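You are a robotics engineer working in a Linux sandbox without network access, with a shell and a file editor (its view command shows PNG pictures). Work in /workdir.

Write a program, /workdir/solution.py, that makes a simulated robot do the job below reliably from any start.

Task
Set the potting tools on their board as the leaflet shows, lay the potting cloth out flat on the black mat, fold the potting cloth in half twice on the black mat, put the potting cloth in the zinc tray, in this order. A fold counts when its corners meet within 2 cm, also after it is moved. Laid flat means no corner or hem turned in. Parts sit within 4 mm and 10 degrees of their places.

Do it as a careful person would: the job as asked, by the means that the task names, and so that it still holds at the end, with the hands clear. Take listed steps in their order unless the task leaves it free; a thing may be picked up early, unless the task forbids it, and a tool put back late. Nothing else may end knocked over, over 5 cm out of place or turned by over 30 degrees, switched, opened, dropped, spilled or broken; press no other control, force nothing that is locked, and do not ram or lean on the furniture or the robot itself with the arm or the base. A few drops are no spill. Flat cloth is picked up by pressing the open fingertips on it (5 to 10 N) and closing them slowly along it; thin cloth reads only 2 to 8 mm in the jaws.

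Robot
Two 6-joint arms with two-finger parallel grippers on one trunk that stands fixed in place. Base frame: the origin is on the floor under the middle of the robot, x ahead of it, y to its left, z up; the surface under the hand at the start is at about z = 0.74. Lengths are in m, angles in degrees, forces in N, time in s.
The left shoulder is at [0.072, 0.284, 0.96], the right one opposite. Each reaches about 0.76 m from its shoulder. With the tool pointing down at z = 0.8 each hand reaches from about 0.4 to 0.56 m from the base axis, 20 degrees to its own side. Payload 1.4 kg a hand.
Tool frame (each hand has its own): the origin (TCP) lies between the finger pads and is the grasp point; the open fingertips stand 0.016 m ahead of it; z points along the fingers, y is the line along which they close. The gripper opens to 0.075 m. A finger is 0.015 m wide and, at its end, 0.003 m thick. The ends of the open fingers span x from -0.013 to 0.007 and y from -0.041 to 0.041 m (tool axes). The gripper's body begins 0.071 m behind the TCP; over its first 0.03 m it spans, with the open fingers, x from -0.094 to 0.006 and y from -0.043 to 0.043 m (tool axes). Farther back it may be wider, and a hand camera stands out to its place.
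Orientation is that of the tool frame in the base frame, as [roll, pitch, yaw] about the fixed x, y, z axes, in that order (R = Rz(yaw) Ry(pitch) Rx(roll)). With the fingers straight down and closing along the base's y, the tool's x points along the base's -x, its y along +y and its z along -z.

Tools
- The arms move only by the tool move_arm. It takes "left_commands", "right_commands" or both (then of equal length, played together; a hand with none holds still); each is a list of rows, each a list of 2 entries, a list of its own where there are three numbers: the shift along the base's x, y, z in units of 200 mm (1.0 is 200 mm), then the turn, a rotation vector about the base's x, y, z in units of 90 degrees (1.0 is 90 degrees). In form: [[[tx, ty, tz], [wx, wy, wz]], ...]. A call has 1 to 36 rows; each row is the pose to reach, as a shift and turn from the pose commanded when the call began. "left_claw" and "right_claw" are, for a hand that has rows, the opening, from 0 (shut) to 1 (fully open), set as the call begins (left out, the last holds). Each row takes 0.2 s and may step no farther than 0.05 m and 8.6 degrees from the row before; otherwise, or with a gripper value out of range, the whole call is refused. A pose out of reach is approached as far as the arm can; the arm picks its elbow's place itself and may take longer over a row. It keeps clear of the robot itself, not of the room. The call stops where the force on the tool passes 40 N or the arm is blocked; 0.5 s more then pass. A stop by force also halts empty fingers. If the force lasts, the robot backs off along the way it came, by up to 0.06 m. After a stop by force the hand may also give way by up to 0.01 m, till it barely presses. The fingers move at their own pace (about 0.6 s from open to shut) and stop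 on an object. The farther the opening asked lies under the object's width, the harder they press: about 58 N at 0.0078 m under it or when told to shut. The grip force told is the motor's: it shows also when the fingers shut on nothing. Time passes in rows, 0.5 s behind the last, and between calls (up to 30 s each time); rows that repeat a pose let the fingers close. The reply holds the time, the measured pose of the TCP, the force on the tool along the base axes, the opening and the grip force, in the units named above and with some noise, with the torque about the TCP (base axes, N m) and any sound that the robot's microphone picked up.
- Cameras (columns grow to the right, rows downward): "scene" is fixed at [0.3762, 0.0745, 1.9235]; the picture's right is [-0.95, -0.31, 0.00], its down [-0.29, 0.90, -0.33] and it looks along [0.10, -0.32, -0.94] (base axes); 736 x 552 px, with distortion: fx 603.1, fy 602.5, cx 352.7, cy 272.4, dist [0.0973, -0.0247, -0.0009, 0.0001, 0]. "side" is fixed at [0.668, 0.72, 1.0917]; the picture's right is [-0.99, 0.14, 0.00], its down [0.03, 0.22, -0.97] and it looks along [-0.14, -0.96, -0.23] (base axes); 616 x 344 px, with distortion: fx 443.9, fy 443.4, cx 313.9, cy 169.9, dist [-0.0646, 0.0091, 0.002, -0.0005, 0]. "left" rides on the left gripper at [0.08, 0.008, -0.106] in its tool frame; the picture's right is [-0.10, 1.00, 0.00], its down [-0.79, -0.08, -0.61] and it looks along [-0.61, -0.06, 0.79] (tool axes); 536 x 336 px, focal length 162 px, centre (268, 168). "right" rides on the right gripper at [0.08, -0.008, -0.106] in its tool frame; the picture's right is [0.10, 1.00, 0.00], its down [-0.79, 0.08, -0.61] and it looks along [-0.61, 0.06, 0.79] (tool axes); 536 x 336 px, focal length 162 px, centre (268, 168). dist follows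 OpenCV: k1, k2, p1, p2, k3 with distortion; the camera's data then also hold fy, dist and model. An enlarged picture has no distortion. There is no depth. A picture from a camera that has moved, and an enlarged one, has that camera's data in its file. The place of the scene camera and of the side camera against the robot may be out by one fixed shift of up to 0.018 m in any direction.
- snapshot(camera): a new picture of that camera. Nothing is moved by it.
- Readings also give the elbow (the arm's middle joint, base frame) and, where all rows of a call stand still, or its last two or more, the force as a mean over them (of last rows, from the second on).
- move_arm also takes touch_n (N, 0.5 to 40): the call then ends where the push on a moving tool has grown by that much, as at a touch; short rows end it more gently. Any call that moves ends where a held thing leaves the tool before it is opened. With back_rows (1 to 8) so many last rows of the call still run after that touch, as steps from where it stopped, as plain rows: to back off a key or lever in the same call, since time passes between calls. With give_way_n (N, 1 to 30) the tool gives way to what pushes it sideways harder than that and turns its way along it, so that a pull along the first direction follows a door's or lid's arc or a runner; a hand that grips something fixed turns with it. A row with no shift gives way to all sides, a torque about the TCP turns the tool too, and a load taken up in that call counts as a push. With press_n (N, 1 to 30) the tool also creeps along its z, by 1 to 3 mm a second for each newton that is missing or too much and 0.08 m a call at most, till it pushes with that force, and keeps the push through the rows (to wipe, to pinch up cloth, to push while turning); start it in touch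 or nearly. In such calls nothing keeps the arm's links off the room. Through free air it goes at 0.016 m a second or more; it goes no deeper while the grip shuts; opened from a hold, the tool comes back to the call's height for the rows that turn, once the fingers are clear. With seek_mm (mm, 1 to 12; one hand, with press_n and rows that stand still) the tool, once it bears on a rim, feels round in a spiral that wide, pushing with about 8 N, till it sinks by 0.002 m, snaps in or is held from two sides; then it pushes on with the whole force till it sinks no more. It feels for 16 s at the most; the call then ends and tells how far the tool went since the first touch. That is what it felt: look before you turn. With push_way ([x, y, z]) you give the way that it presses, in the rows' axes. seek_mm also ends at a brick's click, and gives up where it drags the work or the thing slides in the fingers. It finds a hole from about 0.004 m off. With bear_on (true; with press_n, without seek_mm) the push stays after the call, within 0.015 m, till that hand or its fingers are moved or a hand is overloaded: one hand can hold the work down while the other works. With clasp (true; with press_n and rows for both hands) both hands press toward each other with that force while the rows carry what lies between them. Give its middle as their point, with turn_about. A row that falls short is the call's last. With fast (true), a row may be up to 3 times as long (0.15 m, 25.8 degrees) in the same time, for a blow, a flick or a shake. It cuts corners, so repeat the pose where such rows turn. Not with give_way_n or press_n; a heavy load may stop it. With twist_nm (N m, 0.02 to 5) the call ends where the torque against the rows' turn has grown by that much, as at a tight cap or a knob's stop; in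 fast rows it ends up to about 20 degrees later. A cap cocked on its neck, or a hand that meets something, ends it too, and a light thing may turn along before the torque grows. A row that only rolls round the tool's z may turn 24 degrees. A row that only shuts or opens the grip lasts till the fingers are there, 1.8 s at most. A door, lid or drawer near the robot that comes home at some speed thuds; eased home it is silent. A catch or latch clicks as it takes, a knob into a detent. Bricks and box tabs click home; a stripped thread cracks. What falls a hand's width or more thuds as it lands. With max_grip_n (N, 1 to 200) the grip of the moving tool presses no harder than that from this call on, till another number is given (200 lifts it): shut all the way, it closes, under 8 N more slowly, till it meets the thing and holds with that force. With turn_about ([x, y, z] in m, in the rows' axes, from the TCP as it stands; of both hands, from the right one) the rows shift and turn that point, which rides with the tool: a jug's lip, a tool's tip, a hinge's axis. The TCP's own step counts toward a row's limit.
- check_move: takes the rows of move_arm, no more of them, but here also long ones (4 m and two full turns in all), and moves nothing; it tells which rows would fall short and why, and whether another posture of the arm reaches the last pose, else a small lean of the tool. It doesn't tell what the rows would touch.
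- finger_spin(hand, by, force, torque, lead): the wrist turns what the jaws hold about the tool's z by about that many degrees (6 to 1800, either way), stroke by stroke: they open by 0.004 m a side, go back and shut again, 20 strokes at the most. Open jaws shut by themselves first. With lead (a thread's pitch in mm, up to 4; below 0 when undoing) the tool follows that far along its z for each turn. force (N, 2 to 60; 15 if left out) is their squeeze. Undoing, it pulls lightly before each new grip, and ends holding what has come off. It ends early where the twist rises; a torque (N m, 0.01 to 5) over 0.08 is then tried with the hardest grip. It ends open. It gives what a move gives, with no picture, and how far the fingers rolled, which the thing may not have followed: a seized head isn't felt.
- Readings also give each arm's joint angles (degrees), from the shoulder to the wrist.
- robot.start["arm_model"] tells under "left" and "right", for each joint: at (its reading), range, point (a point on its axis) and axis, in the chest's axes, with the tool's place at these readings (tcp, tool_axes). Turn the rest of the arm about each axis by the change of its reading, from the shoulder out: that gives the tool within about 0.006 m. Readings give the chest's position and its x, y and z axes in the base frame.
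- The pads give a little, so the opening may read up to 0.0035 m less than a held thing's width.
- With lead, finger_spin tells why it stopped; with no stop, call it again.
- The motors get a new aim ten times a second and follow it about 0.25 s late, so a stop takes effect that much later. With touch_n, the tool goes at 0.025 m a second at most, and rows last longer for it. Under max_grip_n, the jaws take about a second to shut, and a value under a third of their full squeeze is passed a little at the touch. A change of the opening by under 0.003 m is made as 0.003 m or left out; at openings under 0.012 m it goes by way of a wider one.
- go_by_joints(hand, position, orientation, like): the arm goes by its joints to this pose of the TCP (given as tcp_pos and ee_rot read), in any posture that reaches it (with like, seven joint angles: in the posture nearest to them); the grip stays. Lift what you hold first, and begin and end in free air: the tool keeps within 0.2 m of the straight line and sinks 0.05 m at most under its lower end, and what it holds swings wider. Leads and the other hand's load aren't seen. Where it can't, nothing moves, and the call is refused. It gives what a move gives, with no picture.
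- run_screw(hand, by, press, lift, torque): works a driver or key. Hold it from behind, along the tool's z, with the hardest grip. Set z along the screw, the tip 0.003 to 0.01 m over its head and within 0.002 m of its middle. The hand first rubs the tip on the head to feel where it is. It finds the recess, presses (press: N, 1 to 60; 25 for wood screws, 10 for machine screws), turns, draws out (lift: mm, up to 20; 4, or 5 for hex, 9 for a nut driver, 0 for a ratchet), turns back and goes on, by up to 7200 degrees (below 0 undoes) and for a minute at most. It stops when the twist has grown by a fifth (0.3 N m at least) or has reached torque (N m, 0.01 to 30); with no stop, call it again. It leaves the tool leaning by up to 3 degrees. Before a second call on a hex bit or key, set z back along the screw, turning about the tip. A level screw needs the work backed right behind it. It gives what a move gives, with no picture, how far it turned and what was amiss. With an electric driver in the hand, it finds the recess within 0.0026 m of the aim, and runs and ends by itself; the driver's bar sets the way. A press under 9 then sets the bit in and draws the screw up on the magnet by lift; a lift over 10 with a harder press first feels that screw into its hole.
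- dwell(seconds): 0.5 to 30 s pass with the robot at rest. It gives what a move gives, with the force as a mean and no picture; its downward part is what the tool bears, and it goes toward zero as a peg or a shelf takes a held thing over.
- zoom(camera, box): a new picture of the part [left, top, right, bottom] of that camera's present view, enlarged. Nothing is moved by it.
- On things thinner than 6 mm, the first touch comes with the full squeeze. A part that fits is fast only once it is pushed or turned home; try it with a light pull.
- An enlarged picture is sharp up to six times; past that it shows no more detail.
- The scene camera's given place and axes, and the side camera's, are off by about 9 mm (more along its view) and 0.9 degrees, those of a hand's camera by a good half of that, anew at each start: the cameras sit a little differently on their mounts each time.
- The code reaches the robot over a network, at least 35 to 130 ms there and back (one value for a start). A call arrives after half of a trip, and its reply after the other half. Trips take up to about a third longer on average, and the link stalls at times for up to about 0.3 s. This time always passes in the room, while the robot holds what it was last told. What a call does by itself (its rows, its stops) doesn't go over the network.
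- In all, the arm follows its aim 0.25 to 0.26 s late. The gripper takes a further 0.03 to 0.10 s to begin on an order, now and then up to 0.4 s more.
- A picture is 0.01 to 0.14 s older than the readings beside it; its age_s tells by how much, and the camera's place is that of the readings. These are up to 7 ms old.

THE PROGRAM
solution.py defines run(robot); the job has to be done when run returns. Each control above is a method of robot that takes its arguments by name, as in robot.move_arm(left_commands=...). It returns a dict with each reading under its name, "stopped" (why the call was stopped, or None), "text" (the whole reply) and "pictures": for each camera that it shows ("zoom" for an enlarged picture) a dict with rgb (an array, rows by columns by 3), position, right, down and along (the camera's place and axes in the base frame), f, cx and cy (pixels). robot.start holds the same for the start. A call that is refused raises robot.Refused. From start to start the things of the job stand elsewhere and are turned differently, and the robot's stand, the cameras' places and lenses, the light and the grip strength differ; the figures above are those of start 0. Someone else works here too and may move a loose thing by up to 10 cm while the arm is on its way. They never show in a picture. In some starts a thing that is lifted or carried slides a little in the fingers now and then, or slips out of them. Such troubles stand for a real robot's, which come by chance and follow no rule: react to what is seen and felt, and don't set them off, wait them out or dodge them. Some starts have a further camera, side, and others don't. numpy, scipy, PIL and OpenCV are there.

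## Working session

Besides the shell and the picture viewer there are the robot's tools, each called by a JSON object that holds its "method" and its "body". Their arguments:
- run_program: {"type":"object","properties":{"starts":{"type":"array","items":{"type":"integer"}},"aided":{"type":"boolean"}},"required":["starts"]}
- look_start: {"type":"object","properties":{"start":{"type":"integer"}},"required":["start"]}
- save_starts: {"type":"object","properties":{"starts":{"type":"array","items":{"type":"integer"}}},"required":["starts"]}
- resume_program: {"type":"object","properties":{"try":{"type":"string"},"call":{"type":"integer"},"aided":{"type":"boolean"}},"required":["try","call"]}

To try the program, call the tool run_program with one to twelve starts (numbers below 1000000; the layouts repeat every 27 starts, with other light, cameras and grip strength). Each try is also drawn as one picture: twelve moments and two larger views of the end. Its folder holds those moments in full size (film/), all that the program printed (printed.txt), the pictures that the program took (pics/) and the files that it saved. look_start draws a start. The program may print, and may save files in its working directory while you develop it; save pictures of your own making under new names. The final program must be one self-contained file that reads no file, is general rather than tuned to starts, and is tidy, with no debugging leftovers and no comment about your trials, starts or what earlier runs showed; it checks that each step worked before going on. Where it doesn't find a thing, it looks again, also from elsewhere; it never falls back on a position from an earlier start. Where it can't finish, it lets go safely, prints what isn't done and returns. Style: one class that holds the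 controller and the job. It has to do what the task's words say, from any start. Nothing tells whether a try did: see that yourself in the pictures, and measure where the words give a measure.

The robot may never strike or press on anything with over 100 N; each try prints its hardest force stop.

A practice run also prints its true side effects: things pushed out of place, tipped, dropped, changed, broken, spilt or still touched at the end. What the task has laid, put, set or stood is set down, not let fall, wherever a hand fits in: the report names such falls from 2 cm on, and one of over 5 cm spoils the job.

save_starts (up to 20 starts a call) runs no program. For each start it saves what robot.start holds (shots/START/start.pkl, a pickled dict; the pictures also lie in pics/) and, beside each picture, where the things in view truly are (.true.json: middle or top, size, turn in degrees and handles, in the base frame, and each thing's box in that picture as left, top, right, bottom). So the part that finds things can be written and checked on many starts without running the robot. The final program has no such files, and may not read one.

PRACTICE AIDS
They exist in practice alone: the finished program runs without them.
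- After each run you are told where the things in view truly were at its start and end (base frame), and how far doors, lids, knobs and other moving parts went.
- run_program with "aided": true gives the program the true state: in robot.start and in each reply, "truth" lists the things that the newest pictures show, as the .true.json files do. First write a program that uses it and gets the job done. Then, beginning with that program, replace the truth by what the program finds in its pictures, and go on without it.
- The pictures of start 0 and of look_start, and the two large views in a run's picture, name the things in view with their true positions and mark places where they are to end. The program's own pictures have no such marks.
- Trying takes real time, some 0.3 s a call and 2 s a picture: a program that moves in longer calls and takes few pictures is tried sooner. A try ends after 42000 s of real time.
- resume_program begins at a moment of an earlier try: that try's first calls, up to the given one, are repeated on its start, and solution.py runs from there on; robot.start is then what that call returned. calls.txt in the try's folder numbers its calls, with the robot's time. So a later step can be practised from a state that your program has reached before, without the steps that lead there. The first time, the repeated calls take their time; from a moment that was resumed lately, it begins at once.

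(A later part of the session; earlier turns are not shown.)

```bash
cd /workdir && cat src/a_geom.py src/b_vision.py
```

```text
"""Potting kit: set the tools on their board, spread the cloth, fold it twice, put it in the tray."""
import itertools
import math
import re
from types import SimpleNamespace as NS

import cv2
import numpy as np
from scipy import ndimage, optimize
from scipy.spatial import cKDTree
from scipy.spatial.transform import Rotation

HANDS = ("left", "right")
SIDE = {"left": 1.0, "right": -1.0}
OTHER = {"left": "right", "right": "left"}
UP = np.array([0.0, 0.0, 1.0])


# ---------------------------------------------------------------- geometry

def unit(v):
    v = np.asarray(v, float)
    return v / (np.linalg.norm(v) + 1e-12)


def norm(v):
    return float(np.linalg.norm(v))


def wrap(a):
    return (a + math.pi) % (2 * math.pi) - math.pi


def heading(v):
    return math.atan2(v[1], v[0])


def direction(a):
    return np.array([math.cos(a), math.sin(a)])


def turn(vector):
    return cv2.Rodrigues(np.asarray(vector, float).reshape(3, 1))[0]


def turn_of(R):
    return Rotation.from_matrix(R[:3, :3]).as_rotvec()


def pose(R=None, p=None):
    T = np.eye(4)
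    if R is not None:
        T[:3, :3] = R
    if p is not None:
        T[:3, 3] = p
    return T


def flat_pose(x, y, z, yaw):
    return pose(turn([0, 0, yaw]), [x, y, z])


def inverse(T):
    return pose(T[:3, :3].T, -T[:3, :3].T @ T[:3, 3])


def apply(T, points):
    return np.asarray(points, float) @ T[:3, :3].T + T[:3, 3]


def shifted(T, by):
    return pose(T[:3, :3], T[:3, 3] + np.asarray(by, float))


def blend(A, B, s):
    R = turn(s * turn_of(B[:3, :3] @ A[:3, :3].T)) @ A[:3, :3]
    return pose(R, A[:3, 3] + s * (B[:3, 3] - A[:3, 3]))


def pose_change(A, B):
    """The shift and the turn, along the outer axes, that lead from one pose to another."""
    return np.array([B[:3, 3] - A[:3, 3], turn_of(B[:3, :3] @ A[:3, :3].T)])


def lift_to(xy, z):
    xy = np.asarray(xy, float)[..., :2]
    return np.concatenate([xy, np.broadcast_to(z, xy.shape[:-1])[..., None]], -1)


def hand_axes(yaw, lean=0.0, toward=None):
    """Tool axes with the fingers down and the gripper's back facing yaw, then leaning their tips toward a heading."""
    R = turn([0, 0, yaw]) @ np.diag([-1.0, 1.0, -1.0])
    toward = yaw if toward is None else toward
    return turn(lean * np.array([math.sin(toward), -math.cos(toward), 0.0])) @ R


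# ---------------------------------------------------------------- arm kinematics

SHOULDER = {h: np.array([0.06, 0.3 * SIDE[h], 0.96]) for h in HANDS}
UPPER_ARM, FOREARM, FOREARM_SET = 0.264, math.hypot(0.245, 0.06), math.atan2(0.06, 0.245)
WRIST_LINK, WRIST_IN_TOOL = 0.074, np.array([-0.044, 0.0, -0.1663])
JOINT_LOW = np.radians([-148, -88, 2, -88, 2, -118])
JOINT_HIGH = np.radians([173, 118, 175, 88, 178, 118])


def solve_arm(hand, T):
    """Joint angles for tool poses (... x 4 x 4), and the slack to the nearest limit (radians; below 0 is out of reach)."""
    s = SIDE[hand]
    x, y, z = T[..., :3, 0], T[..., :3, 1], T[..., :3, 2]
    w = T[..., :3, 3] + T[..., :3, :3] @ WRIST_IN_TOOL - SHOULDER[hand]
    swing = np.arctan2(w[..., 1], w[..., 0])
    c, n = np.cos(swing), np.sin(swing)
    z_out, z_side = c * z[..., 0] + n * z[..., 1], c * z[..., 1] - n * z[..., 0]
    pitch = np.arctan2(z_out, z[..., 2]) % (2 * np.pi)
    q5 = np.arccos(np.clip(-s * z_side, -1, 1))
    pivot = np.stack([c * np.cos(pitch), n * np.cos(pitch), -np.sin(pitch)], -1)
    q6 = s * np.arctan2((y * pivot).sum(-1), (x * pivot).sum(-1))
    out = np.hypot(w[..., 0], w[..., 1]) - 0.02 - WRIST_LINK * np.sin(pitch)
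    high = w[..., 2] - WRIST_LINK * np.cos(pitch)
    bend_cos = (out ** 2 + high ** 2 - UPPER_ARM ** 2 - FOREARM ** 2) / (2 * UPPER_ARM * FOREARM)
    bend = np.arccos(np.clip(bend_cos, -1, 1))
    q2 = np.arctan2(out, high) - np.arctan2(FOREARM * np.sin(bend), UPPER_ARM + FOREARM * np.cos(bend))
    q3 = bend + FOREARM_SET
    q = np.stack([-s * swing, q2, q3, pitch - q2 - q3, q5, q6], -1)
    slack = np.minimum(q - JOINT_LOW, JOINT_HIGH - q).min(-1)
    return q, np.minimum(slack, np.where(bend_cos < 1, bend - 0.2, 0.8 - bend_cos))


def arm_joints(hand, q):
    """Shoulder, elbow, forearm end and wrist of an arm at these joint angles (... x 4 x 3)."""
    swing = -SIDE[hand] * q[..., 0]
    angles = np.stack([q[..., 1], q[..., 1] + q[..., 2] - FOREARM_SET, q[..., 1] + q[..., 2] + q[..., 3]], -1)
    lengths = np.array([UPPER_ARM, FOREARM, WRIST_LINK])
    start = np.zeros_like(angles[..., :1])
    out = 0.02 + np.concatenate([start, np.cumsum(lengths * np.sin(angles), -1)], -1)
    high = np.concatenate([start, np.cumsum(lengths * np.cos(angles), -1)], -1)
    return SHOULDER[hand] + np.stack([out * np.cos(swing)[..., None], out * np.sin(swing)[..., None], high], -1)


def tool_pose(hand, q):
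    s = SIDE[hand]
    R = (turn([0, 0, -s * q[0]]) @ turn([0, q[1] + q[2] + q[3], 0]) @ turn([-s * q[4], 0, 0]) @ turn([0, q[5], 0])
         @ turn([s * math.pi / 2, 0, 0]))
    return pose(R, arm_joints(hand, np.asarray(q))[3] - R @ WRIST_IN_TOOL)


def read_pose(reading, hand):
    R = Rotation.from_euler("xyz", reading[hand + "_ee_rot"], degrees=True).as_matrix()
    return pose(R, reading[hand + "_tcp_pos"])


# ---------------------------------------------------------------- cameras

def camera_of(picture):
    axes = np.array([picture["right"], picture["down"], picture["along"]], float).T
    u, _, vt = np.linalg.svd(axes)
    dist = picture.get("dist")
    return NS(T=pose(u @ vt, picture["position"]), rgb=picture.get("rgb"),
              f=np.array([picture["f"], picture.get("fy", picture["f"])], float),
              c=np.array([picture["cx"], picture["cy"]], float) - 0.5,
              dist=np.zeros(5) if dist is None else np.array(dist, float))


def moved_camera(cam, T):
    return NS(**{**vars(cam), "T": T})


def distortion(cam, n):
    k1, k2, p1, p2, k3 = cam.dist[:5]
    x, y = n[..., 0], n[..., 1]
    r2 = np.minimum(x * x + y * y, 1.5)
    k = 1 + r2 * (k1 + r2 * (k2 + r2 * k3))
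    return np.stack([x * k + 2 * p1 * x * y + p2 * (r2 + 2 * x * x), y * k + p1 * (r2 + 2 * y * y) + 2 * p2 * x * y], -1)


def project(cam, points):
    v = (np.asarray(points, float) - cam.T[:3, 3]) @ cam.T[:3, :3]
    n = v[..., :2] / np.maximum(v[..., 2:], 1e-4)
    if cam.dist.any():
        n = distortion(cam, n)
    return n * cam.f + cam.c


def rays(cam, pixels):
    seen = (np.asarray(pixels, float) - cam.c) / cam.f
    n = seen
    if cam.dist.any():
        for _ in range(8):
            n = n + seen - distortion(cam, n)
    return lift_to(n, 1.0) @ cam.T[:3, :3].T


def on_plane(cam, pixels, z):
    d = rays(cam, pixels)
    return cam.T[:3, 3] + d * ((z - cam.T[2, 3]) / d[..., 2])[..., None]


def sample(image, pixels):
    px = np.clip(pixels, -1e4, 1e4).astype(np.float32)
    return cv2.remap(image, px[..., 0], px[..., 1], cv2.INTER_LINEAR, borderMode=cv2.BORDER_CONSTANT)


def in_view(cam, pixels, margin=1):
    h, w = cam.rgb.shape[:2]
    return ((pixels[..., 0] >= margin) & (pixels[..., 0] <= w - 1 - margin)
            & (pixels[..., 1] >= margin) & (pixels[..., 1] <= h - 1 - margin))


# ---------------------------------------------------------------- colours and outlines

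TABLE_GREEN = np.array([105.0, 128.0, 110.0])
# Ranges of log(red / green), log(blue / green) and log(green), with the softness of the first two.
COLOURS = {
    "table": ((-0.32, -0.09), (-0.30, -0.04), (3.6, 9.0), 0.06),
    "mat": ((-0.05, 0.13), (-0.06, 0.16), (3.3, 4.72), 0.05),
    "zinc": ((-0.04, 0.12), (-0.08, 0.12), (4.55, 9.0), 0.05),
    "white": ((-0.07, 0.14), (-0.15, 0.10), (5.05, 9.0), 0.05),
    "pale": ((-0.10, 0.18), (-0.22, 0.12), (4.6, 9.0), 0.06),
    "grey": ((-0.10, 0.18), (-0.22, 0.14), (3.7, 9.0), 0.06),
    "wood": ((0.17, 0.48), (-0.45, -0.09), (3.6, 5.15), 0.06),
    "red": ((0.65, 2.2), (-0.42, 0.20), (2.6, 5.1), 0.15),
    "orange": ((0.40, 1.3), (-2.2, -0.55), (3.0, 9.0), 0.15),
    "yellow": ((-0.10, 0.36), (-2.5, -0.55), (3.6, 9.0), 0.12),
    "green": ((-2.0, -0.33), (-1.6, -0.28), (2.8, 9.0), 0.1),
    "blue": ((-1.4, -0.1), (0.2, 1.1), (3.2, 9.0), 0.12),
    "purple": ((0.22, 0.9), (0.42, 1.4), (3.0, 9.0), 0.15),
    "tan": ((0.11, 0.42), (-0.75, -0.24), (3.0, 9.0), 0.06),
    "black": ((-0.18, 0.25), (-0.25, 0.25), (0.0, 4.3), 0.1),
    "cloth": ((0.03, 0.55), (-0.55, -0.10), (3.7, 9.0), 0.05),
}


def colour_gain(rgb):
    """Per-channel gain that brings the table's green to its usual value, or None where too little table shows."""
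    f = cv2.blur(rgb.astype(np.float32), (3, 3))
    red, green, blue = f.transpose(2, 0, 1)
    table = (green > 1.1 * red) & (green > 1.03 * blue) & (green > 50) & (blue > 0.72 * green) & (red > 0.65 * green)
    return TABLE_GREEN / np.median(f[table], 0) if table.mean() > 0.01 else None


def develop(cam, gain):
    """Adds the balanced picture and its logarithmic colour coordinates to a camera."""
    raw = cv2.GaussianBlur(cam.rgb.astype(np.float32), (0, 0), 0.6)
    burnt = np.clip((raw.max(2, keepdims=True) - 235) / 20, 0, 1) * (raw.min(2, keepdims=True) > 225)
    cam.image = (raw * (gain * (1 - burnt) + gain.mean() * burnt)).astype(np.float32)
    logs = np.log(cam.image + 8)
    cam.tones = np.dstack([logs[..., 0] - logs[..., 1], logs[..., 2] - logs[..., 1], logs[..., 1]])
    cam.maps = {}
    return cam


def likeness(cam, colour):
    """How much each pixel has this colour (0 to 1); several colours may be joined by '+'."""
    if colour not in cam.maps:
        if "+" in colour:
            cam.maps[colour] = np.max([likeness(cam, c) for c in colour.split("+")], 0)
        else:
            *ranges, soft = COLOURS[colour]
            inside = [np.minimum(cam.tones[..., i] - low, high - cam.tones[..., i]) / s
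                      for i, ((low, high), s) in enumerate(zip(ranges, (soft, soft, 0.25)))]
            cam.maps[colour] = np.clip(np.min(inside, 0) + 0.5, 0, 1).astype(np.float32)
    return cam.maps[colour]


def box_outline(middle, half, step, corner=0.0015):
    """Points on a level rectangle's sides with their outward normals."""
    points, normals = [], []
    for axis, sign in itertools.product((0, 1), (1, -1)):
        reach = half[1 - axis] - corner
        along = np.linspace(-reach, reach, max(2, int(2 * reach / step) + 1))
        p, n = np.zeros((len(along), 3)), np.zeros((len(along), 3))
        p[:, axis], p[:, 1 - axis], n[:, axis] = sign * half[axis], along, sign
        points.append(p + [middle[0], middle[1], 0])
        normals.append(n)
    return np.concatenate(points), np.concatenate(normals)


def box_grid(middle, half, step, z=0.0):
    xs, ys = (np.linspace(m - h, m + h, max(1, round(2 * h / step) + 1)) if h else [m] for m, h in zip(middle, half))
    return lift_to(np.array(list(itertools.product(xs, ys))), z)


def edge(points, normals, inside, outside=None, tangents=None):
    """A stretch of outline in a thing's own frame, with the colours on its two sides."""
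    tangents = np.cross(UP, normals) if tangents is None else tangents
    return NS(points=points, normals=normals, tangents=tangents, inside=inside, outside=outside)


def stands_out(inside, outside, inner, outer):
    """How well an outline shows, by its colour's likeness and by the picture's values on its two sides."""
    step = np.linalg.norm((inner - outer) / (inner + outer + 60), axis=-1)
    return inside * (1 - 0.4 * outside) * 1.2 * step / (step + 0.025)


def trace(cam, T, edges, reach, hidden=None):
    """Looks for each outline point within reach pixels across the outline; gives model points, pixels and normals."""
    found, tried = [], 0
    offsets = np.arange(-reach - 3, reach + 3.01, 0.5)
    for e in edges:
        P = apply(T, e.points)
        u = project(cam, P)
        usable = in_view(cam, u, 3) & ((P - cam.T[:3, 3]) @ cam.T[:3, 2] > 0.02)
        if hidden is not None:
            usable &= sample(hidden, u[None])[0] == 0
        if not usable.any():
            continue
        P, u = P[usable], u[usable]
        tried += len(P)
        t = project(cam, P + 5e-4 * e.tangents[usable] @ T[:3, :3].T) - u
        m = np.stack([t[:, 1], -t[:, 0]], 1) / (np.linalg.norm(t, axis=1, keepdims=True) + 1e-9)
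        m *= np.where(((project(cam, P + 5e-4 * e.normals[usable] @ T[:3, :3].T) - u) * m).sum(1) < 0, -1, 1)[:, None]
        line = u[:, None] + offsets[None, :, None] * m[:, None]

        def sides(colour):
            mean = ndimage.uniform_filter1d(sample(likeness(cam, colour), line), 4, axis=1)
            return mean[:, 2:-9], mean[:, 10:-1]

        profile = sample(cam.image, line)
        before, after = sides(e.inside)
        if e.outside:
            score = np.minimum(before - after, sides(e.outside)[1] * 1.3)
        else:
            score = stands_out(before, after, profile[:, 2:-9], profile[:, 9:-2])
        score = score * in_view(cam, line[:, 6:-5]) * (1 - 0.25 * np.abs(offsets[6:-5]) / (reach + 3))
        slope = np.linalg.norm(profile[:, 2:] - profile[:, :-2], axis=2)
        rows = np.arange(len(P))[:, None]
        near = np.clip(score.argmax(1)[:, None] + 5 + np.arange(-4, 5), 1, slope.shape[1] - 2)
        peak = near[rows[:, 0], (slope[rows, near] * np.hanning(15)[3:-3]).argmax(1)]
        a, b, c = slope[rows, peak[:, None] + [-1, 0, 1]].T
        offset = offsets[peak + 1] + 0.5 * np.clip(0.5 * (a - c) / np.minimum(a - 2 * b + c, -1e-6), -1, 1)
        good = score.max(1) > 0.35
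        found.append((e.points[usable][good], (u + offset[:, None] * m)[good], m[good]))
    if not found:
        return NS(points=np.zeros((0, 3)), pixels=np.zeros((0, 2)), normals=np.zeros((0, 2)), tried=0)
    points, pixels, normals = (np.concatenate(x) for x in zip(*found))
    return NS(points=points, pixels=pixels, normals=normals, tried=tried)


def fit_outlines(views, spread, reaches, start=None, tolerance=1.0):
    """Fits parameters with a normal prior of this spread; views(v) lists (camera, pose, edges, hidden) to be matched."""
    spread = np.asarray(spread, float)
    v = np.zeros(len(spread)) if start is None else np.asarray(start, float) / spread
    for reach in reaches:
        traces = [trace(cam, T, edges() if callable(edges) else edges, reach, hidden)
                  for cam, T, edges, hidden in views(v * spread)]
        scale = max(reach / 4, 0.5 * tolerance)

        def misses(w):
            return np.concatenate([((project(cam, apply(T, t.points)) - t.pixels) * t.normals).sum(1)
                                   for (cam, T, _, _), t in zip(views(w * spread), traces)])

        for _ in range(4):
            miss = misses(v)
            J = np.stack([(misses(v + 1e-3 * d) - miss) / 1e-3 for d in np.eye(len(v))], 1)
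            weight = 1 / (1 + (miss / scale) ** 2) / (3 * scale) ** 2
            information = (J.T * weight) @ J + np.eye(len(v))
            v = v - np.linalg.solve(information, (J.T * weight) @ miss + v)
    good = np.abs(misses(v)) < tolerance
    return NS(v=v * spread, good=int(good.sum()), share=good.sum() / max(1, sum(t.tried for t in traces)),
              covariance=np.linalg.inv(information) * np.outer(spread, spread))


def nudged(T, v):
    """A pose turned about its own origin by v[:3] and shifted by v[3:], both along the outer axes."""
    return pose(turn(v[:3]) @ T[:3, :3], T[:3, 3] + v[3:6])


def slid(T, v):
    return nudged(T, np.array([0, 0, v[2], v[0], v[1], 0]))


def pattern_scores(cam, pattern, poses):
    """How well a pattern of (points, colour, weight) shows at each of the poses (n x 4 x 4)."""
    total = np.zeros(len(poses))
    for points, colour, weight in pattern:
        image = likeness(cam, colour)
        for i in range(0, len(poses), 8000):
            T = poses[i:i + 8000]
            P = points @ T[:, :3, :3].transpose(0, 2, 1) + T[:, None, :3, 3]
            total[i:i + 8000] += weight * sample(image, project(cam, P)).mean(1)
    return total


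def level_poses(places, yaws, base=None):
    """Every place with every heading, as n x 4 x 4 poses; base turns the thing first."""
    R = Rotation.from_rotvec(np.outer(yaws, UP)).as_matrix()
    T = np.tile(np.eye(4), (len(places), len(yaws), 1, 1))
    T[..., :3, :3] = R if base is None else R @ base
    T[..., :3, 3] = np.asarray(places)[:, None]
    return T.reshape(-1, 4, 4)


def best_match(cam, pattern, poses, step, yaw_step, keep=6):
    """The pose where a pattern shows best, refined round the best candidates, and its score."""
    scores = pattern_scores(cam, pattern, poses)
    best = poses[np.argsort(-scores)[:keep]]
    for _ in range(3):
        step, yaw_step = step / 2, yaw_step / 2
        moves = [np.array(m) * [step, step, yaw_step] for m in itertools.product((0, -1, 1), repeat=3)]
        trials = np.array([[slid(T, m) for m in moves] for T in best])
        scores = pattern_scores(cam, pattern, trials.reshape(-1, 4, 4)).reshape(len(best), -1)
        best = trials[np.arange(len(best)), scores.argmax(1)]
    return best[scores.max(1).argmax()], float(scores.max())


def places_of_colour(cam, colour, z, step, beside=None):
    """Grid places on the level z, over the table's part of the room, where the colour shows, if need be beside another."""
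    grid, image = box_grid((0.45, 0.0), (0.5, 1.05), step, z), likeness(cam, colour)
    if beside:
        image = image * (cv2.blur(likeness(cam, beside), (19, 19)) > 0.3)
    return grid[sample(image, project(cam, grid)[None])[0] > 0.4]


# ---------------------------------------------------------------- mat, board, tray and leaflet

TABLE_Z, MAT_Z, TRAY_Z, BOARD_Z = 0.74, 0.742, 0.7445, 0.7608
MAT_HALF = np.array([0.225, 0.225])
TRAY_HALF, TRAY_RIM = np.array([0.16, 0.145]), 0.012
BOARD_HALF, BOARD_THICK = np.array([0.092, 0.175]), 0.02
TAGS = {"white": 0.01, "purple": -0.03, "blue": -0.07, "yellow": -0.11, "red": -0.15}
TAG_X, TAG_HALF = 0.0415, np.array([0.032, 0.008])

MAT_EDGES = [edge(*box_outline((0, 0), MAT_HALF, 0.008), "mat", "table")]
TAG_EDGES = [edge(*box_outline((TAG_X, y), TAG_HALF, 0.003), colour, "wood") for colour, y in TAGS.items()]
MAT_PATTERN = [(box_outline((0, 0), MAT_HALF - 0.02, 0.03)[0], "mat", 1.0),
               (box_outline((0, 0), MAT_HALF - 0.02, 0.03)[0], "table", -2.0),
               (box_outline((0, 0), MAT_HALF + 0.02, 0.03)[0], "table", 1.5)]
BOARD_PATTERN = [(box_grid((TAG_X, y), (0.024, 0), 0.016), colour, 0.16) for colour, y in TAGS.items()] + [
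    (box_outline((0, 0), BOARD_HALF - 0.008, 0.03)[0], "wood", 0.6),
    (box_outline((0, 0), BOARD_HALF + 0.014, 0.03)[0], "table+mat", 0.5)]
TRAY_PATTERN = [(box_outline((0, 0), TRAY_HALF - 0.012, 0.025)[0], "zinc", 1.0),
                (box_outline((0, 0), TRAY_HALF - 0.012, 0.025)[0], "table", -1.0),
                (box_outline((0, 0), TRAY_HALF + 0.012, 0.025)[0], "zinc", -0.5),
                (box_outline((0, 0), TRAY_HALF + 0.012, 0.025)[0], "table+mat", 1.0)]


def board_edges(cam, board):
    """The tags, and those of the board's top edges that this camera sees against the table."""
    points, normals = box_outline((0, 0), BOARD_HALF, 0.004)
    far = ((apply(inverse(board), cam.T[:3, 3]) - points) * normals).sum(1) < 0
    return TAG_EDGES + [edge(points[far], normals[far], "wood", "table+mat")]


def find_mat(cam):
    places = box_grid((0.45, 0.0), (0.24, 0.51), 0.03, MAT_Z)
    return best_match(cam, MAT_PATTERN, level_poses(places, np.radians(np.arange(0, 90, 7.5))), 0.03, 0.13)


def find_board(cam):
    """The board is sought with one of its tags on that tag's colour."""
    poses = [level_poses(places_of_colour(cam, colour, BOARD_Z, 0.01, beside), np.radians(np.arange(0, 360, 6)))
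             @ pose(p=[-TAG_X, -TAGS[colour], 0]) for colour, beside in (("blue", None), ("purple", None), ("red", None), ("white", "wood"))]
    poses = np.concatenate(poses)
    return best_match(cam, BOARD_PATTERN, poses, 0.012, 0.1, 12) if len(poses) else (None, 0.0)


def find_tray(cam, known=None):
    """The tray's pose and score; of its two like headings, the one nearer to a known pose's."""
    places = box_grid(*(((0.45, 0.0), (0.39, 0.9)) if known is None else (known[:2, 3], (0.16, 0.16))), 0.02, TRAY_Z + 0.008)
    yaws = np.radians(np.arange(-90, 90, 9)) + (0 if known is None else heading(known[:, 0]))
    T, score = best_match(cam, TRAY_PATTERN, level_poses(places, yaws), 0.02, 0.16, 12)
    return shifted(T, [0, 0, -0.008]), score
```

```bash
cd /workdir && cat src/c_body.py src/d_space.py src/f_items.py
```

```text
# ---------------------------------------------------------------- the robot's own shape and errors

PLATFORM = (np.array([0.04, 0.0, 0.83]), np.array([0.12, 0.43, 0.032]))
PARKED = np.radians([-100, -5, 105, 70, 90, 0])
ROW_UNITS, ROW_LIMITS = np.array([0.2, math.pi / 2]), np.array([0.0495, 0.148])
FULL_GAP, TIP = 0.075, 0.016
FINGERTIP = np.array([0.0, 0.0, TIP])
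# Sections of a finger: height along the tool's z, x of its back edge, and thickness.
FINGER = ((0.016, -0.005, 0.003), (0.008, -0.012, 0.005), (0.0, -0.018, 0.008), (-0.009, -0.028, 0.011),
          (-0.019, -0.042, 0.015), (-0.03, -0.066, 0.018), (-0.047, -0.096, 0.024))


def nominal_mount(hand):
    s = SIDE[hand]
    along, right = unit([-0.6085, -0.0595 * s, 0.7913]), unit([-0.0973 * s, 0.9953, 0.0])
    return pose(np.array([right, np.cross(along, right), along]).T, [0.0792, 0.008 * s - 0.0007, -0.106])


MOUNT = {h: nominal_mount(h) for h in HANDS}
HAND_LENS = {"f": np.array([162.0, 162.0]), "c": np.array([267.5, 167.5]), "dist": np.zeros(5)}
# Spreads of an arm's errors: joint zeros, backlash, sag of joints 2 to 5, its foot, and its camera's turn and shift.
ERROR_SPREAD = np.concatenate([np.radians([2.0] * 6), np.radians([0.1, 0.1, 0.1, 0.25, 0.25, 0.4]),
                               np.radians([2.0, 2.0, 5.0, 4.0]), [0.012, 0.012, 0.008], np.radians([0.6] * 3), [0.004] * 3])
FRICTION_BAND = np.radians([0.38, 1.35, 0.85, 0.65, 0.64, 0.58])


def joint_errors(errors, q, sense):
    """True less read joint angles; sense is the way each joint last moved."""
    pitch = q[..., 1] + q[..., 2] + q[..., 3]
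    hand = 0.14 * np.sin(pitch)
    fore = hand + FOREARM * np.sin(q[..., 1] + q[..., 2] - FOREARM_SET)
    zero = np.zeros_like(hand)
    levers = np.stack([zero, fore + UPPER_ARM * np.sin(q[..., 1]) - 0.35, fore - 0.25, hand, 0.07 * np.cos(q[..., 4]), zero], -1)
    return errors[:6] + errors[6:12] * sense + np.r_[0, errors[12:16], 0] * levers


def true_pose(hand, errors, q, sense):
    return shifted(tool_pose(hand, q + joint_errors(errors, q, sense)), errors[16:19])


def true_mount(hand, errors):
    return nudged(MOUNT[hand], errors[19:25])


# The corners of the open fingertips that a hand's camera sees farthest out.
TIP_CORNERS = np.array([[0.0062, s * (FULL_GAP / 2 + 0.0015), TIP - 0.0006] for s in (-1, 1)])


def fingertip_pixels(hand, pictures):
    """Where the open fingertips show in a hand's camera: they alone stay dark in all of its pictures."""
    brightest, found = np.max([p.rgb for p in pictures], 0).mean(2).astype(np.float32), []
    for x, y in project(NS(T=MOUNT[hand], **HAND_LENS), TIP_CORNERS).astype(int) - 20:
        patch = cv2.resize(brightest[y:y + 48, x:x + 40], None, fx=5, fy=5, interpolation=cv2.INTER_CUBIC)
        dark = np.percentile(patch[-60:], 15)
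        labels = ndimage.label(ndimage.binary_opening(patch < dark + 22, iterations=3))[0]
        core = labels == 1 + np.bincount(labels[-5], minlength=2)[1:].argmax()
        light = np.maximum(ndimage.grey_dilation(ndimage.grey_opening(patch, 15), 17), dark + 44)
        rows, columns = np.nonzero(ndimage.binary_dilation(core, iterations=5) & (patch < (dark + light) / 2))
        top = (columns[rows < rows.min() + 5].mean(), rows.min()) if len(rows) else (0, 0)
        found.append(np.add(top, 0.5) / 5 - 0.5 + [x, y])
    return np.array(found)


def friction_load(q):
    """The shoulder's friction grows with the arm's reach; factors on FRICTION_BAND."""
    reach = UPPER_ARM * math.sin(q[1]) + 0.5 * FOREARM * math.sin(q[1] + q[2] - FOREARM_SET)
    return np.array([1, 0.3 + 2.5 * abs(reach), 1, 1, 1, 1])


def box_corners(middle, half):
    return np.asarray(middle) + np.array(list(itertools.product((-1, 1), repeat=3))) * half


def paint_hull(mask, cam, points):
    """Paints the convex hull of the points that lie in front of the camera."""
    points = points[(points - cam.T[:3, 3]) @ cam.T[:3, 2] > 0.008]
    if len(points) > 2:
        pixels = np.clip(project(cam, points), -4000, 4000)
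        cv2.fillConvexPoly(mask, cv2.convexHull(np.round(pixels).astype(np.int32)), 1)


def hand_blocks(gap):
    """Convex pieces that hold a gripper with this opening, as corner points in its tool frame."""
    fingers = [np.array([[x, s * (gap / 2 + y), z] for z, xs, thick in ((TIP, (-0.013, 0.007), 0.003), (-0.075, (-0.1, 0.007), 0.03))
                         for x in xs for y in (0, thick)]) for s in (1, -1)]
    return fingers + [box_corners([-0.044, 0, -0.087], [0.052, 0.06, 0.018]), box_corners([-0.044, 0, -0.14], [0.04, 0.04, 0.04])]


def cover(cam, mask):
    """Blanks every colour where the mask is set."""
    cam.covered = mask > 0
    cam.tones[cam.covered] = (5.0, 5.0, 0.0)
    cam.maps = {}
    return cam


STIFFNESS = np.array([80.0, 80.0, 80.0, 20.0, 10.0, 10.0])


def give(hand, q):
    """How far the motors' aims, and the commanded fingertips, must lead for each newton that those push straight down."""
    tips = np.array([apply(tool_pose(hand, q + d), FINGERTIP) for d in np.vstack([np.zeros(6), 1e-4 * np.eye(6)])])
    J = (tips[1:] - tips[0]) / 1e-4
    lead = -J @ UP / STIFFNESS
    return lead, J.T @ lead


# ---------------------------------------------------------------- free space

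STRAY, SHOVE_RUN, RIM_GAP = 0.041, 0.012, 0.034


def solid(T, half, radius=0.0):
    """A box with this pose and half size, grown sideways by a radius; with no width it is a cylinder."""
    return NS(T=T, half=np.asarray(half, float), radius=radius)


def distance_to(s, points):
    d = np.abs((points - s.T[:3, 3]) @ s.T[:3, :3]) - s.half
    x, y, z = d[..., 0], d[..., 1], d[..., 2]
    side = np.hypot(np.maximum(x, 0), np.maximum(y, 0)) + np.minimum(np.maximum(x, y), 0) - s.radius
    return np.hypot(np.maximum(side, 0), np.maximum(z, 0)) + np.minimum(np.maximum(side, z), 0)


def hand_balls(gap):
    """Balls (x, y, z, radius) that fill out a gripper with this opening, its wrist and its camera, in the tool frame."""
    balls = []
    for s, (z, back, thick) in itertools.product((1, -1), FINGER):
        r = thick / 2
        xs = np.linspace(back + r, 0.007 - r, math.ceil((0.007 - back) / max(0.012, thick)) + 1)
        balls += [(x, s * (gap / 2 + r), z - r * (z > 0.01), r) for x in xs]
    balls += [(x, y, -0.073, 0.014) for x in np.linspace(-0.083, -0.005, 4) for y in np.linspace(-0.033, 0.033, 4)]
    balls += [(-0.044, 0, z, 0.033) for z in (-0.1, -0.13)] + [(-0.088, 0, -0.1, 0.02), (*WRIST_IN_TOOL, 0.052)]
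    return np.array(balls + [(x, 0, -0.12, 0.013) for x in (0.0, 0.025, 0.05, 0.07)] + [(0.093, 0, -0.117, 0.024)])


def arm_balls(hand, q):
    """Centres (... x n x 3) and radii of balls along the upper arm, the forearm and the wrist link."""
    joints = arm_joints(hand, q)
    centres = [joints[..., i, :] * (1 - s) + joints[..., i + 1, :] * s
               for i, s in ((0, 0.4), (0, 0.7), (1, 0), (1, 0.2), (1, 0.4), (1, 0.6), (1, 0.8), (2, 0), (2, 0.5))]
    return np.stack(centres, -2), np.array([0.04, 0.04, 0.055, 0.055, 0.05, 0.045, 0.045, 0.045, 0.045])


def placed(T, points):
    """The points under each of the poses (m x n x 3)."""
    return points @ np.swapaxes(T[..., :3, :3], -1, -2) + T[..., None, :3, 3]


def least_distance(solids, centres, radii):
    """For each of m sets of balls, the least distance to any of the solids, up to 5 cm."""
    least = np.full(len(centres), 0.05)
    middle = centres.mean(1)
    size = np.linalg.norm(centres - middle[:, None], axis=2).max(1) + radii.max()
    for s in solids:
        near = distance_to(s, middle) - size < least
        if near.any():
            least[near] = np.minimum(least[near], (distance_to(s, centres[near]) - radii).min(1))
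    return least


# Tool axes for an arm that points along x: every roll, with leans outward and to either side.
STANCES = np.array([turn([side, 0, 0]) @ hand_axes(yaw, lean, 0.0) for yaw in np.radians(np.arange(-112, 113, 14))
                    for lean in np.radians(np.arange(-24, 101, 8)) for side in np.radians([-22, 0, 22])])
NEAR_TURNS = np.array([turn([side, 0, 0]) @ turn([0, lean, 0]) for lean in np.radians(np.arange(-48, 49, 6))
                       for side in np.radians([-12, 0, 12])])


def hinge_turns(hinge):
    """Turns of a tool that holds a crease: wide ones about the crease, and small ones about the other two axes."""
    y = np.array([0.0, 1.0, 0.0])
    return np.array([turn(tilt * hinge) @ turn(twist * y) @ turn(skew * np.cross(hinge, y)) for tilt in np.radians(np.arange(-60, 61, 7.5))
                     for twist in np.radians(np.arange(-24, 25, 8)) for skew in np.radians([-10, 0, 10])])


def crowding(apart):
    """The cost of bringing the two arms this near to each other."""
    return 30 * np.maximum(0.045 - apart, 0) + 100 * (apart < 0.012)


def tip_poses(R, points):
    """Tool poses with these axes that put the fingertips at the points."""
    T = np.tile(np.eye(4), (len(R), 1, 1))
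    T[:, :3, :3], T[:, :3, 3] = R, points - R @ FINGERTIP
    return T


def waypoints(corners, spacing):
    """The polylines of one or two hands (hands x corners x 3) cut up in step, and each cut's place among the corners."""
    corners = np.asarray(corners, float)
    parts, places = [], []
    for i in range(corners.shape[1] - 1):
        count = math.ceil(np.linalg.norm(corners[:, i + 1] - corners[:, i], axis=1).max() / spacing + 1e-6)
        s = (np.arange(count) + 1) / count
        parts.append(corners[:, i, None] * (1 - s[:, None]) + corners[:, i + 1, None] * s[:, None])
        places.append(i + s)
    return np.concatenate(parts, 1), np.concatenate(places)


def arms_crossing(places):
    """A rough cost for hands at these places (n x 2 for each) that stand in the way of each other's arm."""
    cost = 0.0
    for h in HANDS:
        arm, other = places[h] - SHOULDER[h][:2], places[OTHER[h]] - SHOULDER[h][:2]
        aside = SIDE[h] * (arm[:, 1] * other[:, 0] - arm[:, 0] * other[:, 1]) / np.linalg.norm(arm, axis=1)
        cost = cost + 25 * np.maximum(0.15 - aside, 0) * ((arm * (other - arm)).sum(1) < 0)
    return cost


# ---------------------------------------------------------------- the potting tools

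def lathed(profile, sides=32):
    """Corner points of a body turned about z; the profile lists heights and radii in mm."""
    angles = (np.arange(sides) + 0.5) * 2 * math.pi / sides
    return np.array([[r * math.cos(a), r * math.sin(a), z] for z, r in profile for a in angles]) / 1000


def lying(points):
    return points[:, [2, 0, 1]]


def flat_head(outline, thick):
    """Corner points of a tool's head from half of its outline, in mm."""
    return np.array([[x, s * y, z * thick / 2] for x, y in outline for s in (1, -1) for z in (1, -1)]) / 1000


def spout_turned(cam, T):
    """A bottle's pose turned to where its spout shows as a dark line; in doubt it keeps its heading or the opposite one."""
    angles = np.radians(np.arange(0, 360, 3))
    turns = np.array([slid(T, [0, 0, a]) for a in angles])
    middle = project(cam, placed(turns, np.linspace(SPOUT[:6].mean(0), SPOUT[6:].mean(0), 8)[2:] - BOTTLE_GRIP * UP))
    across = np.diff(middle[:, [0, -1]], axis=1)[..., ::-1] * [1, -1]
    across *= 0.0042 * cam.f[0] / norm(apply(T, SPOUT[0] - BOTTLE_GRIP * UP) - cam.T[:3, 3]) / (np.linalg.norm(across, axis=2, keepdims=True) + 1e-9)
    line, *sides = (np.log(sample(cam.image, middle + s * across).mean(2) + 8) for s in (0, 1, -1))
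    scores = ndimage.gaussian_filter1d(np.clip(np.minimum(*sides) - line, 0, 0.8).mean(1), 1.5, mode="wrap")
    return turns[(scores + np.exp(-(np.sin(angles) / 0.1) ** 2) * (0.17 + 0.03 * np.cos(angles))).argmax()]


def head_turned(cam, T):
    """A tool's pose turned end for end if its shaft shows at the other end of the handle."""
    def streaks(P):
        strip = apply(P, box_grid((0.051, 0), (0.008, 0.012), 0.001)).reshape(17, -1, 3)
        return np.abs(np.diff(np.log(sample(cam.image, project(cam, strip)).mean((0, 2)) + 8))).sum()

    return max(T, slid(T, [0, 0, math.pi]), key=streaks)


def kit_item(name, seat, parts, **traits):
    """A thing made of convex (colour, points) parts; the first is the one by which it is found."""
    item = NS(name=name, seat=pose(p=seat), parts=[NS(colour=c, points=p) for c, p in parts], solids=[], **traits)
    points = []
    for part in item.parts:
        low, high = part.points.min(0), part.points.max(0)
        half = (high - low) / 2
        radius = half[:2].min() * item.upright
        item.solids.append(solid(pose(p=low + half), half - [radius, radius, 0], radius))
        lattice = np.array(list(itertools.product(*(np.linspace(a, b, math.ceil((b - a) / 0.02) + 1) for a, b in zip(low, high)))))
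        points.append(lattice - np.maximum(distance_to(item.solids[-1], lattice), 0)[:, None]
                      * np.array([unit((p - low - half) * [1, 1, 0]) for p in lattice]))
    item.bulk = np.concatenate(points)
    return item


def upright(name, well, parts, grip_height, width, force, pointed=lambda cam, T: T):
    """A round thing; its frame lies on its axis, at the height where it is gripped."""
    grasps = [pose(R, 0.003 * R[:, 0]) for yaw in np.radians(np.arange(0, 360, 15))
              for R in (hand_axes(yaw, lean) for lean in np.radians([-26, -14, 0, 12, 24, 33, 42, 52]))]
    parts = [(colour, points - grip_height * UP) for colour, points in parts]
    return kit_item(name, [*well, grip_height - WELL_DEPTH], parts, upright=True, rest=grip_height, width=width, force=force,
                    opening=width + 0.014, sway=0.17, grasps=np.array(grasps), tilts=np.eye(4)[None], pointed=pointed)


def hand_tool(name, tag, head, head_colour="grey+black"):
    """A tool with an eight-sided handle; its frame lies in the middle of that, with x toward its head."""
    grasps = [pose(R, [0.008, 0, -GRIP_DEPTH + abs(R[2, 0]) * 0.006] - R @ FINGERTIP) for yaw in (0, math.pi)
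              for R in (hand_axes(yaw, lean) for lean in np.radians(np.arange(-24, 41, 8)))]
    parts = [("pale" if tag == "white" else tag, lying(lathed([(-39, 7), (-36, 9.74), (36, 9.74), (39, 7)], 8)))]
    parts += [(head_colour, head[0])] + [(None, points) for points in head[1:]]
    tilts = [pose(turn([a, 0, 0]), 0.011 * abs(a) * UP) for a in np.radians([0, -7, 7, -13, 13, -18, 18])]
    return kit_item(name, [SLOT_X, TAGS[tag] + 0.001, 0.009 - SLOT_DEPTH], parts, upright=False, rest=0.009, width=0.018, force=25,
                    opening=0.029, sway=0.42, grasps=np.array(grasps), tilts=np.array(tilts), pointed=head_turned)


def shaft(end):
    return lying(lathed([(41, 1.9), (end, 1.9)], 8))


WELL_DEPTH, SLOT_DEPTH, SLOT_X = 0.012, 0.006, -0.040
BOTTLE_GRIP, GRIP_DEPTH = 0.061, 0.0055
SPOUT = np.vstack([lying(lathed([(1, 2)], 6)) + [0, 0, 0.1145], lying(lathed([(19, 1.8)], 6)) + [0, 0, 0.1235]])
# In the order of the leaflet's steps.
KIT = [
    upright("air blower", (0.041, 0.136), [
        ("orange", lathed([(13, 17), (18, 20.3), (23, 22.5), (30, 24.2), (39, 24.6), (48, 24.0), (55, 21.5), (73, 7.3)])),
        ("black", lathed([(0, 17.5), (13, 17.5)])), ("black", lathed([(73, 7.3), (82, 3)], 12)),
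        ("black", lathed([(82, 3), (111, 1.7)], 8))], 0.046, 0.049, 10),
    upright("squeeze bottle", (-0.043, 0.136), [
        ("grey", lathed([(0, 19.5), (2.5, 21), (64, 21), (80, 11)])), ("black", lathed([(80, 11), (91, 11), (97, 3)], 16)),
        ("black", lathed([(97, 2), (112, 2)], 6)), ("black", SPOUT)], BOTTLE_GRIP, 0.042, 10, spout_turned),
    upright("twine spool", (0.041, 0.066), [
        ("tan", lathed([(45, 19), (50, 19)])), ("tan", lathed([(5, 17.7), (45, 17.7)])), ("tan", lathed([(0, 19), (5, 19)]))],
        0.036, 0.036, 16),
    upright("powder tub", (-0.043, 0.066), [
        ("green", lathed([(36.3, 25), (46, 25), (47, 24)])), ("green+grey", lathed([(0, 23), (2, 23.8), (36.3, 24.2)]))],
        0.036, 0.05, 14),
    hand_tool("white fork", "white", [shaft(72), flat_head([(72, 7), (107, 7)], 2)]),
    hand_tool("purple dibber", "purple", [shaft(90), shaft(103)]),
    hand_tool("blue brush", "blue", [flat_head([(62, 8), (99, 11), (102, 0)], 5), flat_head([(39, 8), (62, 8)], 6)], "wood+tan"),
    hand_tool("yellow rake", "yellow", [shaft(74), flat_head([(74, 13), (104, 13)], 18) + [0, 0, 0.003]]),
    hand_tool("red spade", "red", [shaft(59), flat_head([(60, 11), (106, 11)], 3)]),
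]


def convex_outline(cam, T, part):
    """The part's corner points that make its outline in this camera, in order, and their pixels."""
    pixels = project(cam, apply(T, part.points)).astype(np.float32)
    hull = cv2.convexHull(pixels, returnPoints=False)[:, 0]
    return part.points[hull], pixels[hull]


def silhouette(cam, T, item, step=0.0025):
    """The stretches of an item's coloured parts' outlines that its other parts leave in view."""
    eye = apply(inverse(T), cam.T[:3, 3])
    outlines = [convex_outline(cam, T, part) for part in item.parts]
    edges = []
    for part, (corners, _) in zip(item.parts, outlines):
        if part.colour is None:
            continue
        sides = np.roll(corners, -1, 0) - corners
        lengths = np.linalg.norm(np.cross(sides, unit(corners[0] - eye)), axis=1) + 1e-9
        at = np.arange(step / 2, lengths.sum(), step)
        k = np.searchsorted(lengths.cumsum(), at)
        points = corners[k] + sides[k] * (1 - (lengths.cumsum()[k] - at) / lengths[k])[:, None]
        tangents, normals = sides[k] / np.linalg.norm(sides[k], axis=1)[:, None], np.cross(sides[k], points - eye)
        normals /= (np.linalg.norm(normals, axis=1) * np.sign(((points - part.points.mean(0)) * normals).sum(1)))[:, None]
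        beside, shown = project(cam, apply(T, points + 0.0008 * normals)), np.ones(len(points), bool)
        for other, (_, hull) in zip(item.parts, outlines):
            in_front = norm(other.points.mean(0) - eye) < norm(part.points.mean(0) - eye)
            if other is not part and (in_front or (other.colour or "-")[:5] == part.colour[:5]):
                shown &= [cv2.pointPolygonTest(hull, tuple(u), False) < 0 for u in beside.tolist()]
        edges.append(edge(points[shown], normals[shown], part.colour, tangents=tangents[shown]))
    return [e for e in edges if len(e.points)]


def outline_scores(cam, edges, poses, depth):
    """How well an outline shows at each of the poses, judged at this depth on either side of it."""
    total, weight = np.zeros(len(poses)), 1e-9
    for e in edges:
        image, rarity = likeness(cam, e.inside), np.exp(4 * (e.normals @ e.normals.T - 1)).sum(1) ** -0.8
        rarity *= math.sqrt(len(rarity)) / rarity.sum() * (1 if e is edges[0] else 0.6)
        weight += rarity.sum()
        for i in range(0, len(poses), 8000):
            inner, outer = (project(cam, placed(poses[i:i + 8000], e.points + s * depth * e.normals)) for s in (-1, 1))
            total[i:i + 8000] += stands_out(*(sample(m, side) for m in (image, cam.image) for side in (inner, outer))) @ rarity
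    return total / weight


def poses_round(T, axes, ranges, steps):
    """A lattice of poses round one: turns about its origin, then shifts, along the axes."""
    counts = [round(r / s) if s else 0 for r, s in zip(ranges, steps)]
    v = np.array(list(itertools.product(*(range(-n, n + 1) for n in counts)))) * steps
    poses = np.tile(T, (len(v), 1, 1))
    poses[:, :3, :3] = Rotation.from_rotvec(v[:, :3] @ axes.T).as_matrix() @ T[:3, :3]
    poses[:, :3, 3] += v[:, 3:] @ axes.T
    return poses


def match_item(cam, item, poses, steps, axes=np.eye(3), doubt=lambda poses: 0.0):
    """The pose where an item's outline shows best, less the doubt about it, sought in a lattice with these steps and refined."""
    steps, scores, best = np.array(steps), np.zeros(len(poses)), []
    kinds = np.unique(poses[:, :3, :3].round(1).reshape(-1, 9), axis=0, return_inverse=True)[1].ravel()
    for kind in range(kinds.max() + 1):
        alike = poses[kinds == kind]
        scores[kinds == kind] = outline_scores(cam, silhouette(cam, alike[len(alike) // 2], item, 0.007), alike, 0.6 * steps[3])
    scores -= doubt(poses)
    while len(best) < 8 and scores.max() > -9:
        best.append(poses[scores.argmax()])
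        scores[np.linalg.norm(poses[:, :3, 3] - best[-1][:3, 3], axis=1) < steps[3] * (0.5 + 0.5 * len(best))] = -9
    for steps in (steps / 2, steps / 4):
        trials = np.array([poses_round(T, axes, steps, steps) for T in best])
        scores = np.array([outline_scores(cam, silhouette(cam, T, item, 0.004), t, max(0.001, 0.7 * steps[3])) - doubt(t)
                           for T, t in zip(best, trials)])
        best = trials[np.arange(len(best)), scores.argmax(1)]
    return best[scores.max(1).argmax()]


def fit_item(cam, item, T, spread, axes=np.eye(3), start=None):
    """Fits an item's pose to a picture; the spread is of its turn and shift from T along the axes. Quality runs from 0 to 1."""
    def moved(v):
        return nudged(T, np.r_[axes @ v[:3], axes @ v[3:]])

    def views(v):
        return [(cam, moved(v), lambda: silhouette(cam, moved(v), item), None)]

    scale = 0.001 * cam.f[0] / apply(inverse(cam.T), T[:3, 3])[2]
    start = None if start is None else (pose_change(T, start)[::-1] @ axes).ravel()
    fit = fit_outlines(views, spread, [math.ceil(r * scale) for r in (1.6, 1, 0.6)], start, max(0.8, 0.4 * scale))
    fit.pose = moved(fit.v)
    fit.quality = (fit.share + outline_scores(cam, silhouette(cam, fit.pose, item), fit.pose[None], 0.0015)[0]) / 2
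    return fit


def spot_item(cam, item, T, spread, axes=np.eye(3)):
    """Seeks and fits an item round a pose; the spread is of its turn and shift along the axes."""
    def doubt(poses):
        turns = Rotation.from_matrix(poses[:, :3, :3] @ T[:3, :3].T).as_rotvec()
        return 0.02 * ((np.hstack([turns @ axes, (poses[:, :3, 3] - T[:3, 3]) @ axes]) / spread) ** 2).sum(1)

    spread, steps = np.array(spread), np.repeat([0.09, 0.003], 3)
    steps[spread < 0.4 * steps] = 0
    found = match_item(cam, item, poses_round(T, axes, 2.7 * spread, steps), steps, axes, doubt)
    return max((fit_item(cam, item, T, spread, axes, start) for start in (found, T)), key=lambda f: f.quality - doubt(f.pose[None])[0])


def squashed(item, closing, gap):
    """An item as it looks when jaws that close along this axis of its own have pressed it to their gap."""
    main, by = item.parts[0], min(0.0, (gap + 0.001) / item.width - 1)
    main = NS(colour=main.colour, points=main.points + by * np.outer(main.points @ closing, closing))
    return NS(**{**vars(item), "parts": [main] + item.parts[1:]})


def pale_bar(cam, poses):
    """How clearly a handle shows at each of the poses that is lighter or warmer than the ground on all its sides."""
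    if "warmth" not in cam.maps:
        cam.maps["warmth"] = cv2.blur(cam.tones[..., 2] + 2 * (cam.tones[..., 0] - cam.tones[..., 1]), (3, 3))
    axis, scores = box_grid((0, 0), (0.03, 0), 0.01), []
    ends = np.array([[-0.047, 0, 0], [0.048, 0.008, 0], [0.048, -0.008, 0]])
    for i in range(0, len(poses), 8000):
        top, *round_it = (project(cam, placed(poses[i:i + 8000], points)) for points in (axis + 0.005 * UP, axis + [0, 0.015, 0], axis - [0, 0.015, 0], ends))
        inner, left, right, beyond = (sample(cam.maps["warmth"], pixels) for pixels in (top, *round_it))
        sides = (np.clip((inner - np.maximum(left, right)) / 0.12, 0, 1) * sample(likeness(cam, "pale"), top)).mean(1)
        scores.append(sides * (0.4 + 0.6 * np.clip((inner[:, [0, -1, -1]] - beyond) / 0.12, 0, 1).mean(1)))
    return np.concatenate(scores)


def fit_from_afar(cam, item, T):
    """Fits an item that stands level at about this pose, and tells which way it points."""
    spread = np.array([1e-4, 1e-4, 1e-4 if item.upright else 0.05, 0.003, 0.003, 1e-4])
    fit = fit_item(cam, item, item.pointed(cam, fit_item(cam, item, T, spread).pose), spread)
    if item.parts[0].colour == "pale":
        fit.quality = 0.6 * fit.quality + 0.4 * pale_bar(cam, fit.pose[None])[0]
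    return fit


def seek_item(cam, item, places, known=np.eye(4)):
    """Seeks an item over the places (n x 3) where it may be; gives its fit, or None. A round one keeps its known heading."""
    colour = item.parts[0].colour
    places = places[sample(likeness(cam, colour), project(cam, places + item.parts[0].points.mean(0))[None])[0] > 0.4] if len(places) else places
    if not len(places):
        return None
    poses = level_poses(places, heading(known[:, 0]) + np.radians([0] if item.upright else np.arange(-90, 90, 7.5)))
    groups = [poses]
    if colour == "pale":
        groups, poses = [], poses[np.argsort(-pale_bar(cam, poses))[:600]]
        while len(poses) and len(groups) < 4:
            near = np.linalg.norm(poses[:, :3, 3] - poses[0, :3, 3], axis=1) < 0.035
            groups, poses = groups + [poses[near][:12]], poses[~near]
    steps = [0, 0, 0.14 * (not item.upright), 0.004, 0.004, 0]
    return max((fit_from_afar(cam, item, match_item(cam, item, group, steps)) for group in groups), key=lambda fit: fit.quality)


STAND_OFF, LIFT_Z = pose(p=[0, 0, -0.07]), TABLE_Z + 0.04
# How far out and up a carried item may leave its direct, low way.
DETOURS = np.array(sorted(itertools.product(np.arange(-7, 6) * 0.035, np.arange(6) * 0.027), key=norm))


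def balls_at(points, radius):
    return np.column_stack([points, np.full(len(points), radius)])


def cheapest_route(costs, detours):
    """Which detour to take at each step, from none to none, by their costs (steps x detours); and the total."""
    change = np.linalg.norm(detours[:, None] - detours, axis=2)
    change = 3 * change + 100 * (change > 0.066)
    totals, backs = costs[0] + 100 * (np.arange(len(detours)) > 0), []
    for row in costs[1:]:
        backs.append((totals + change).argmin(1))
        totals = (totals + change).min(1) + row
    route = [0]
    for back in backs[::-1]:
        route.insert(0, back[route[0]])
    return route, float(totals[0])
```

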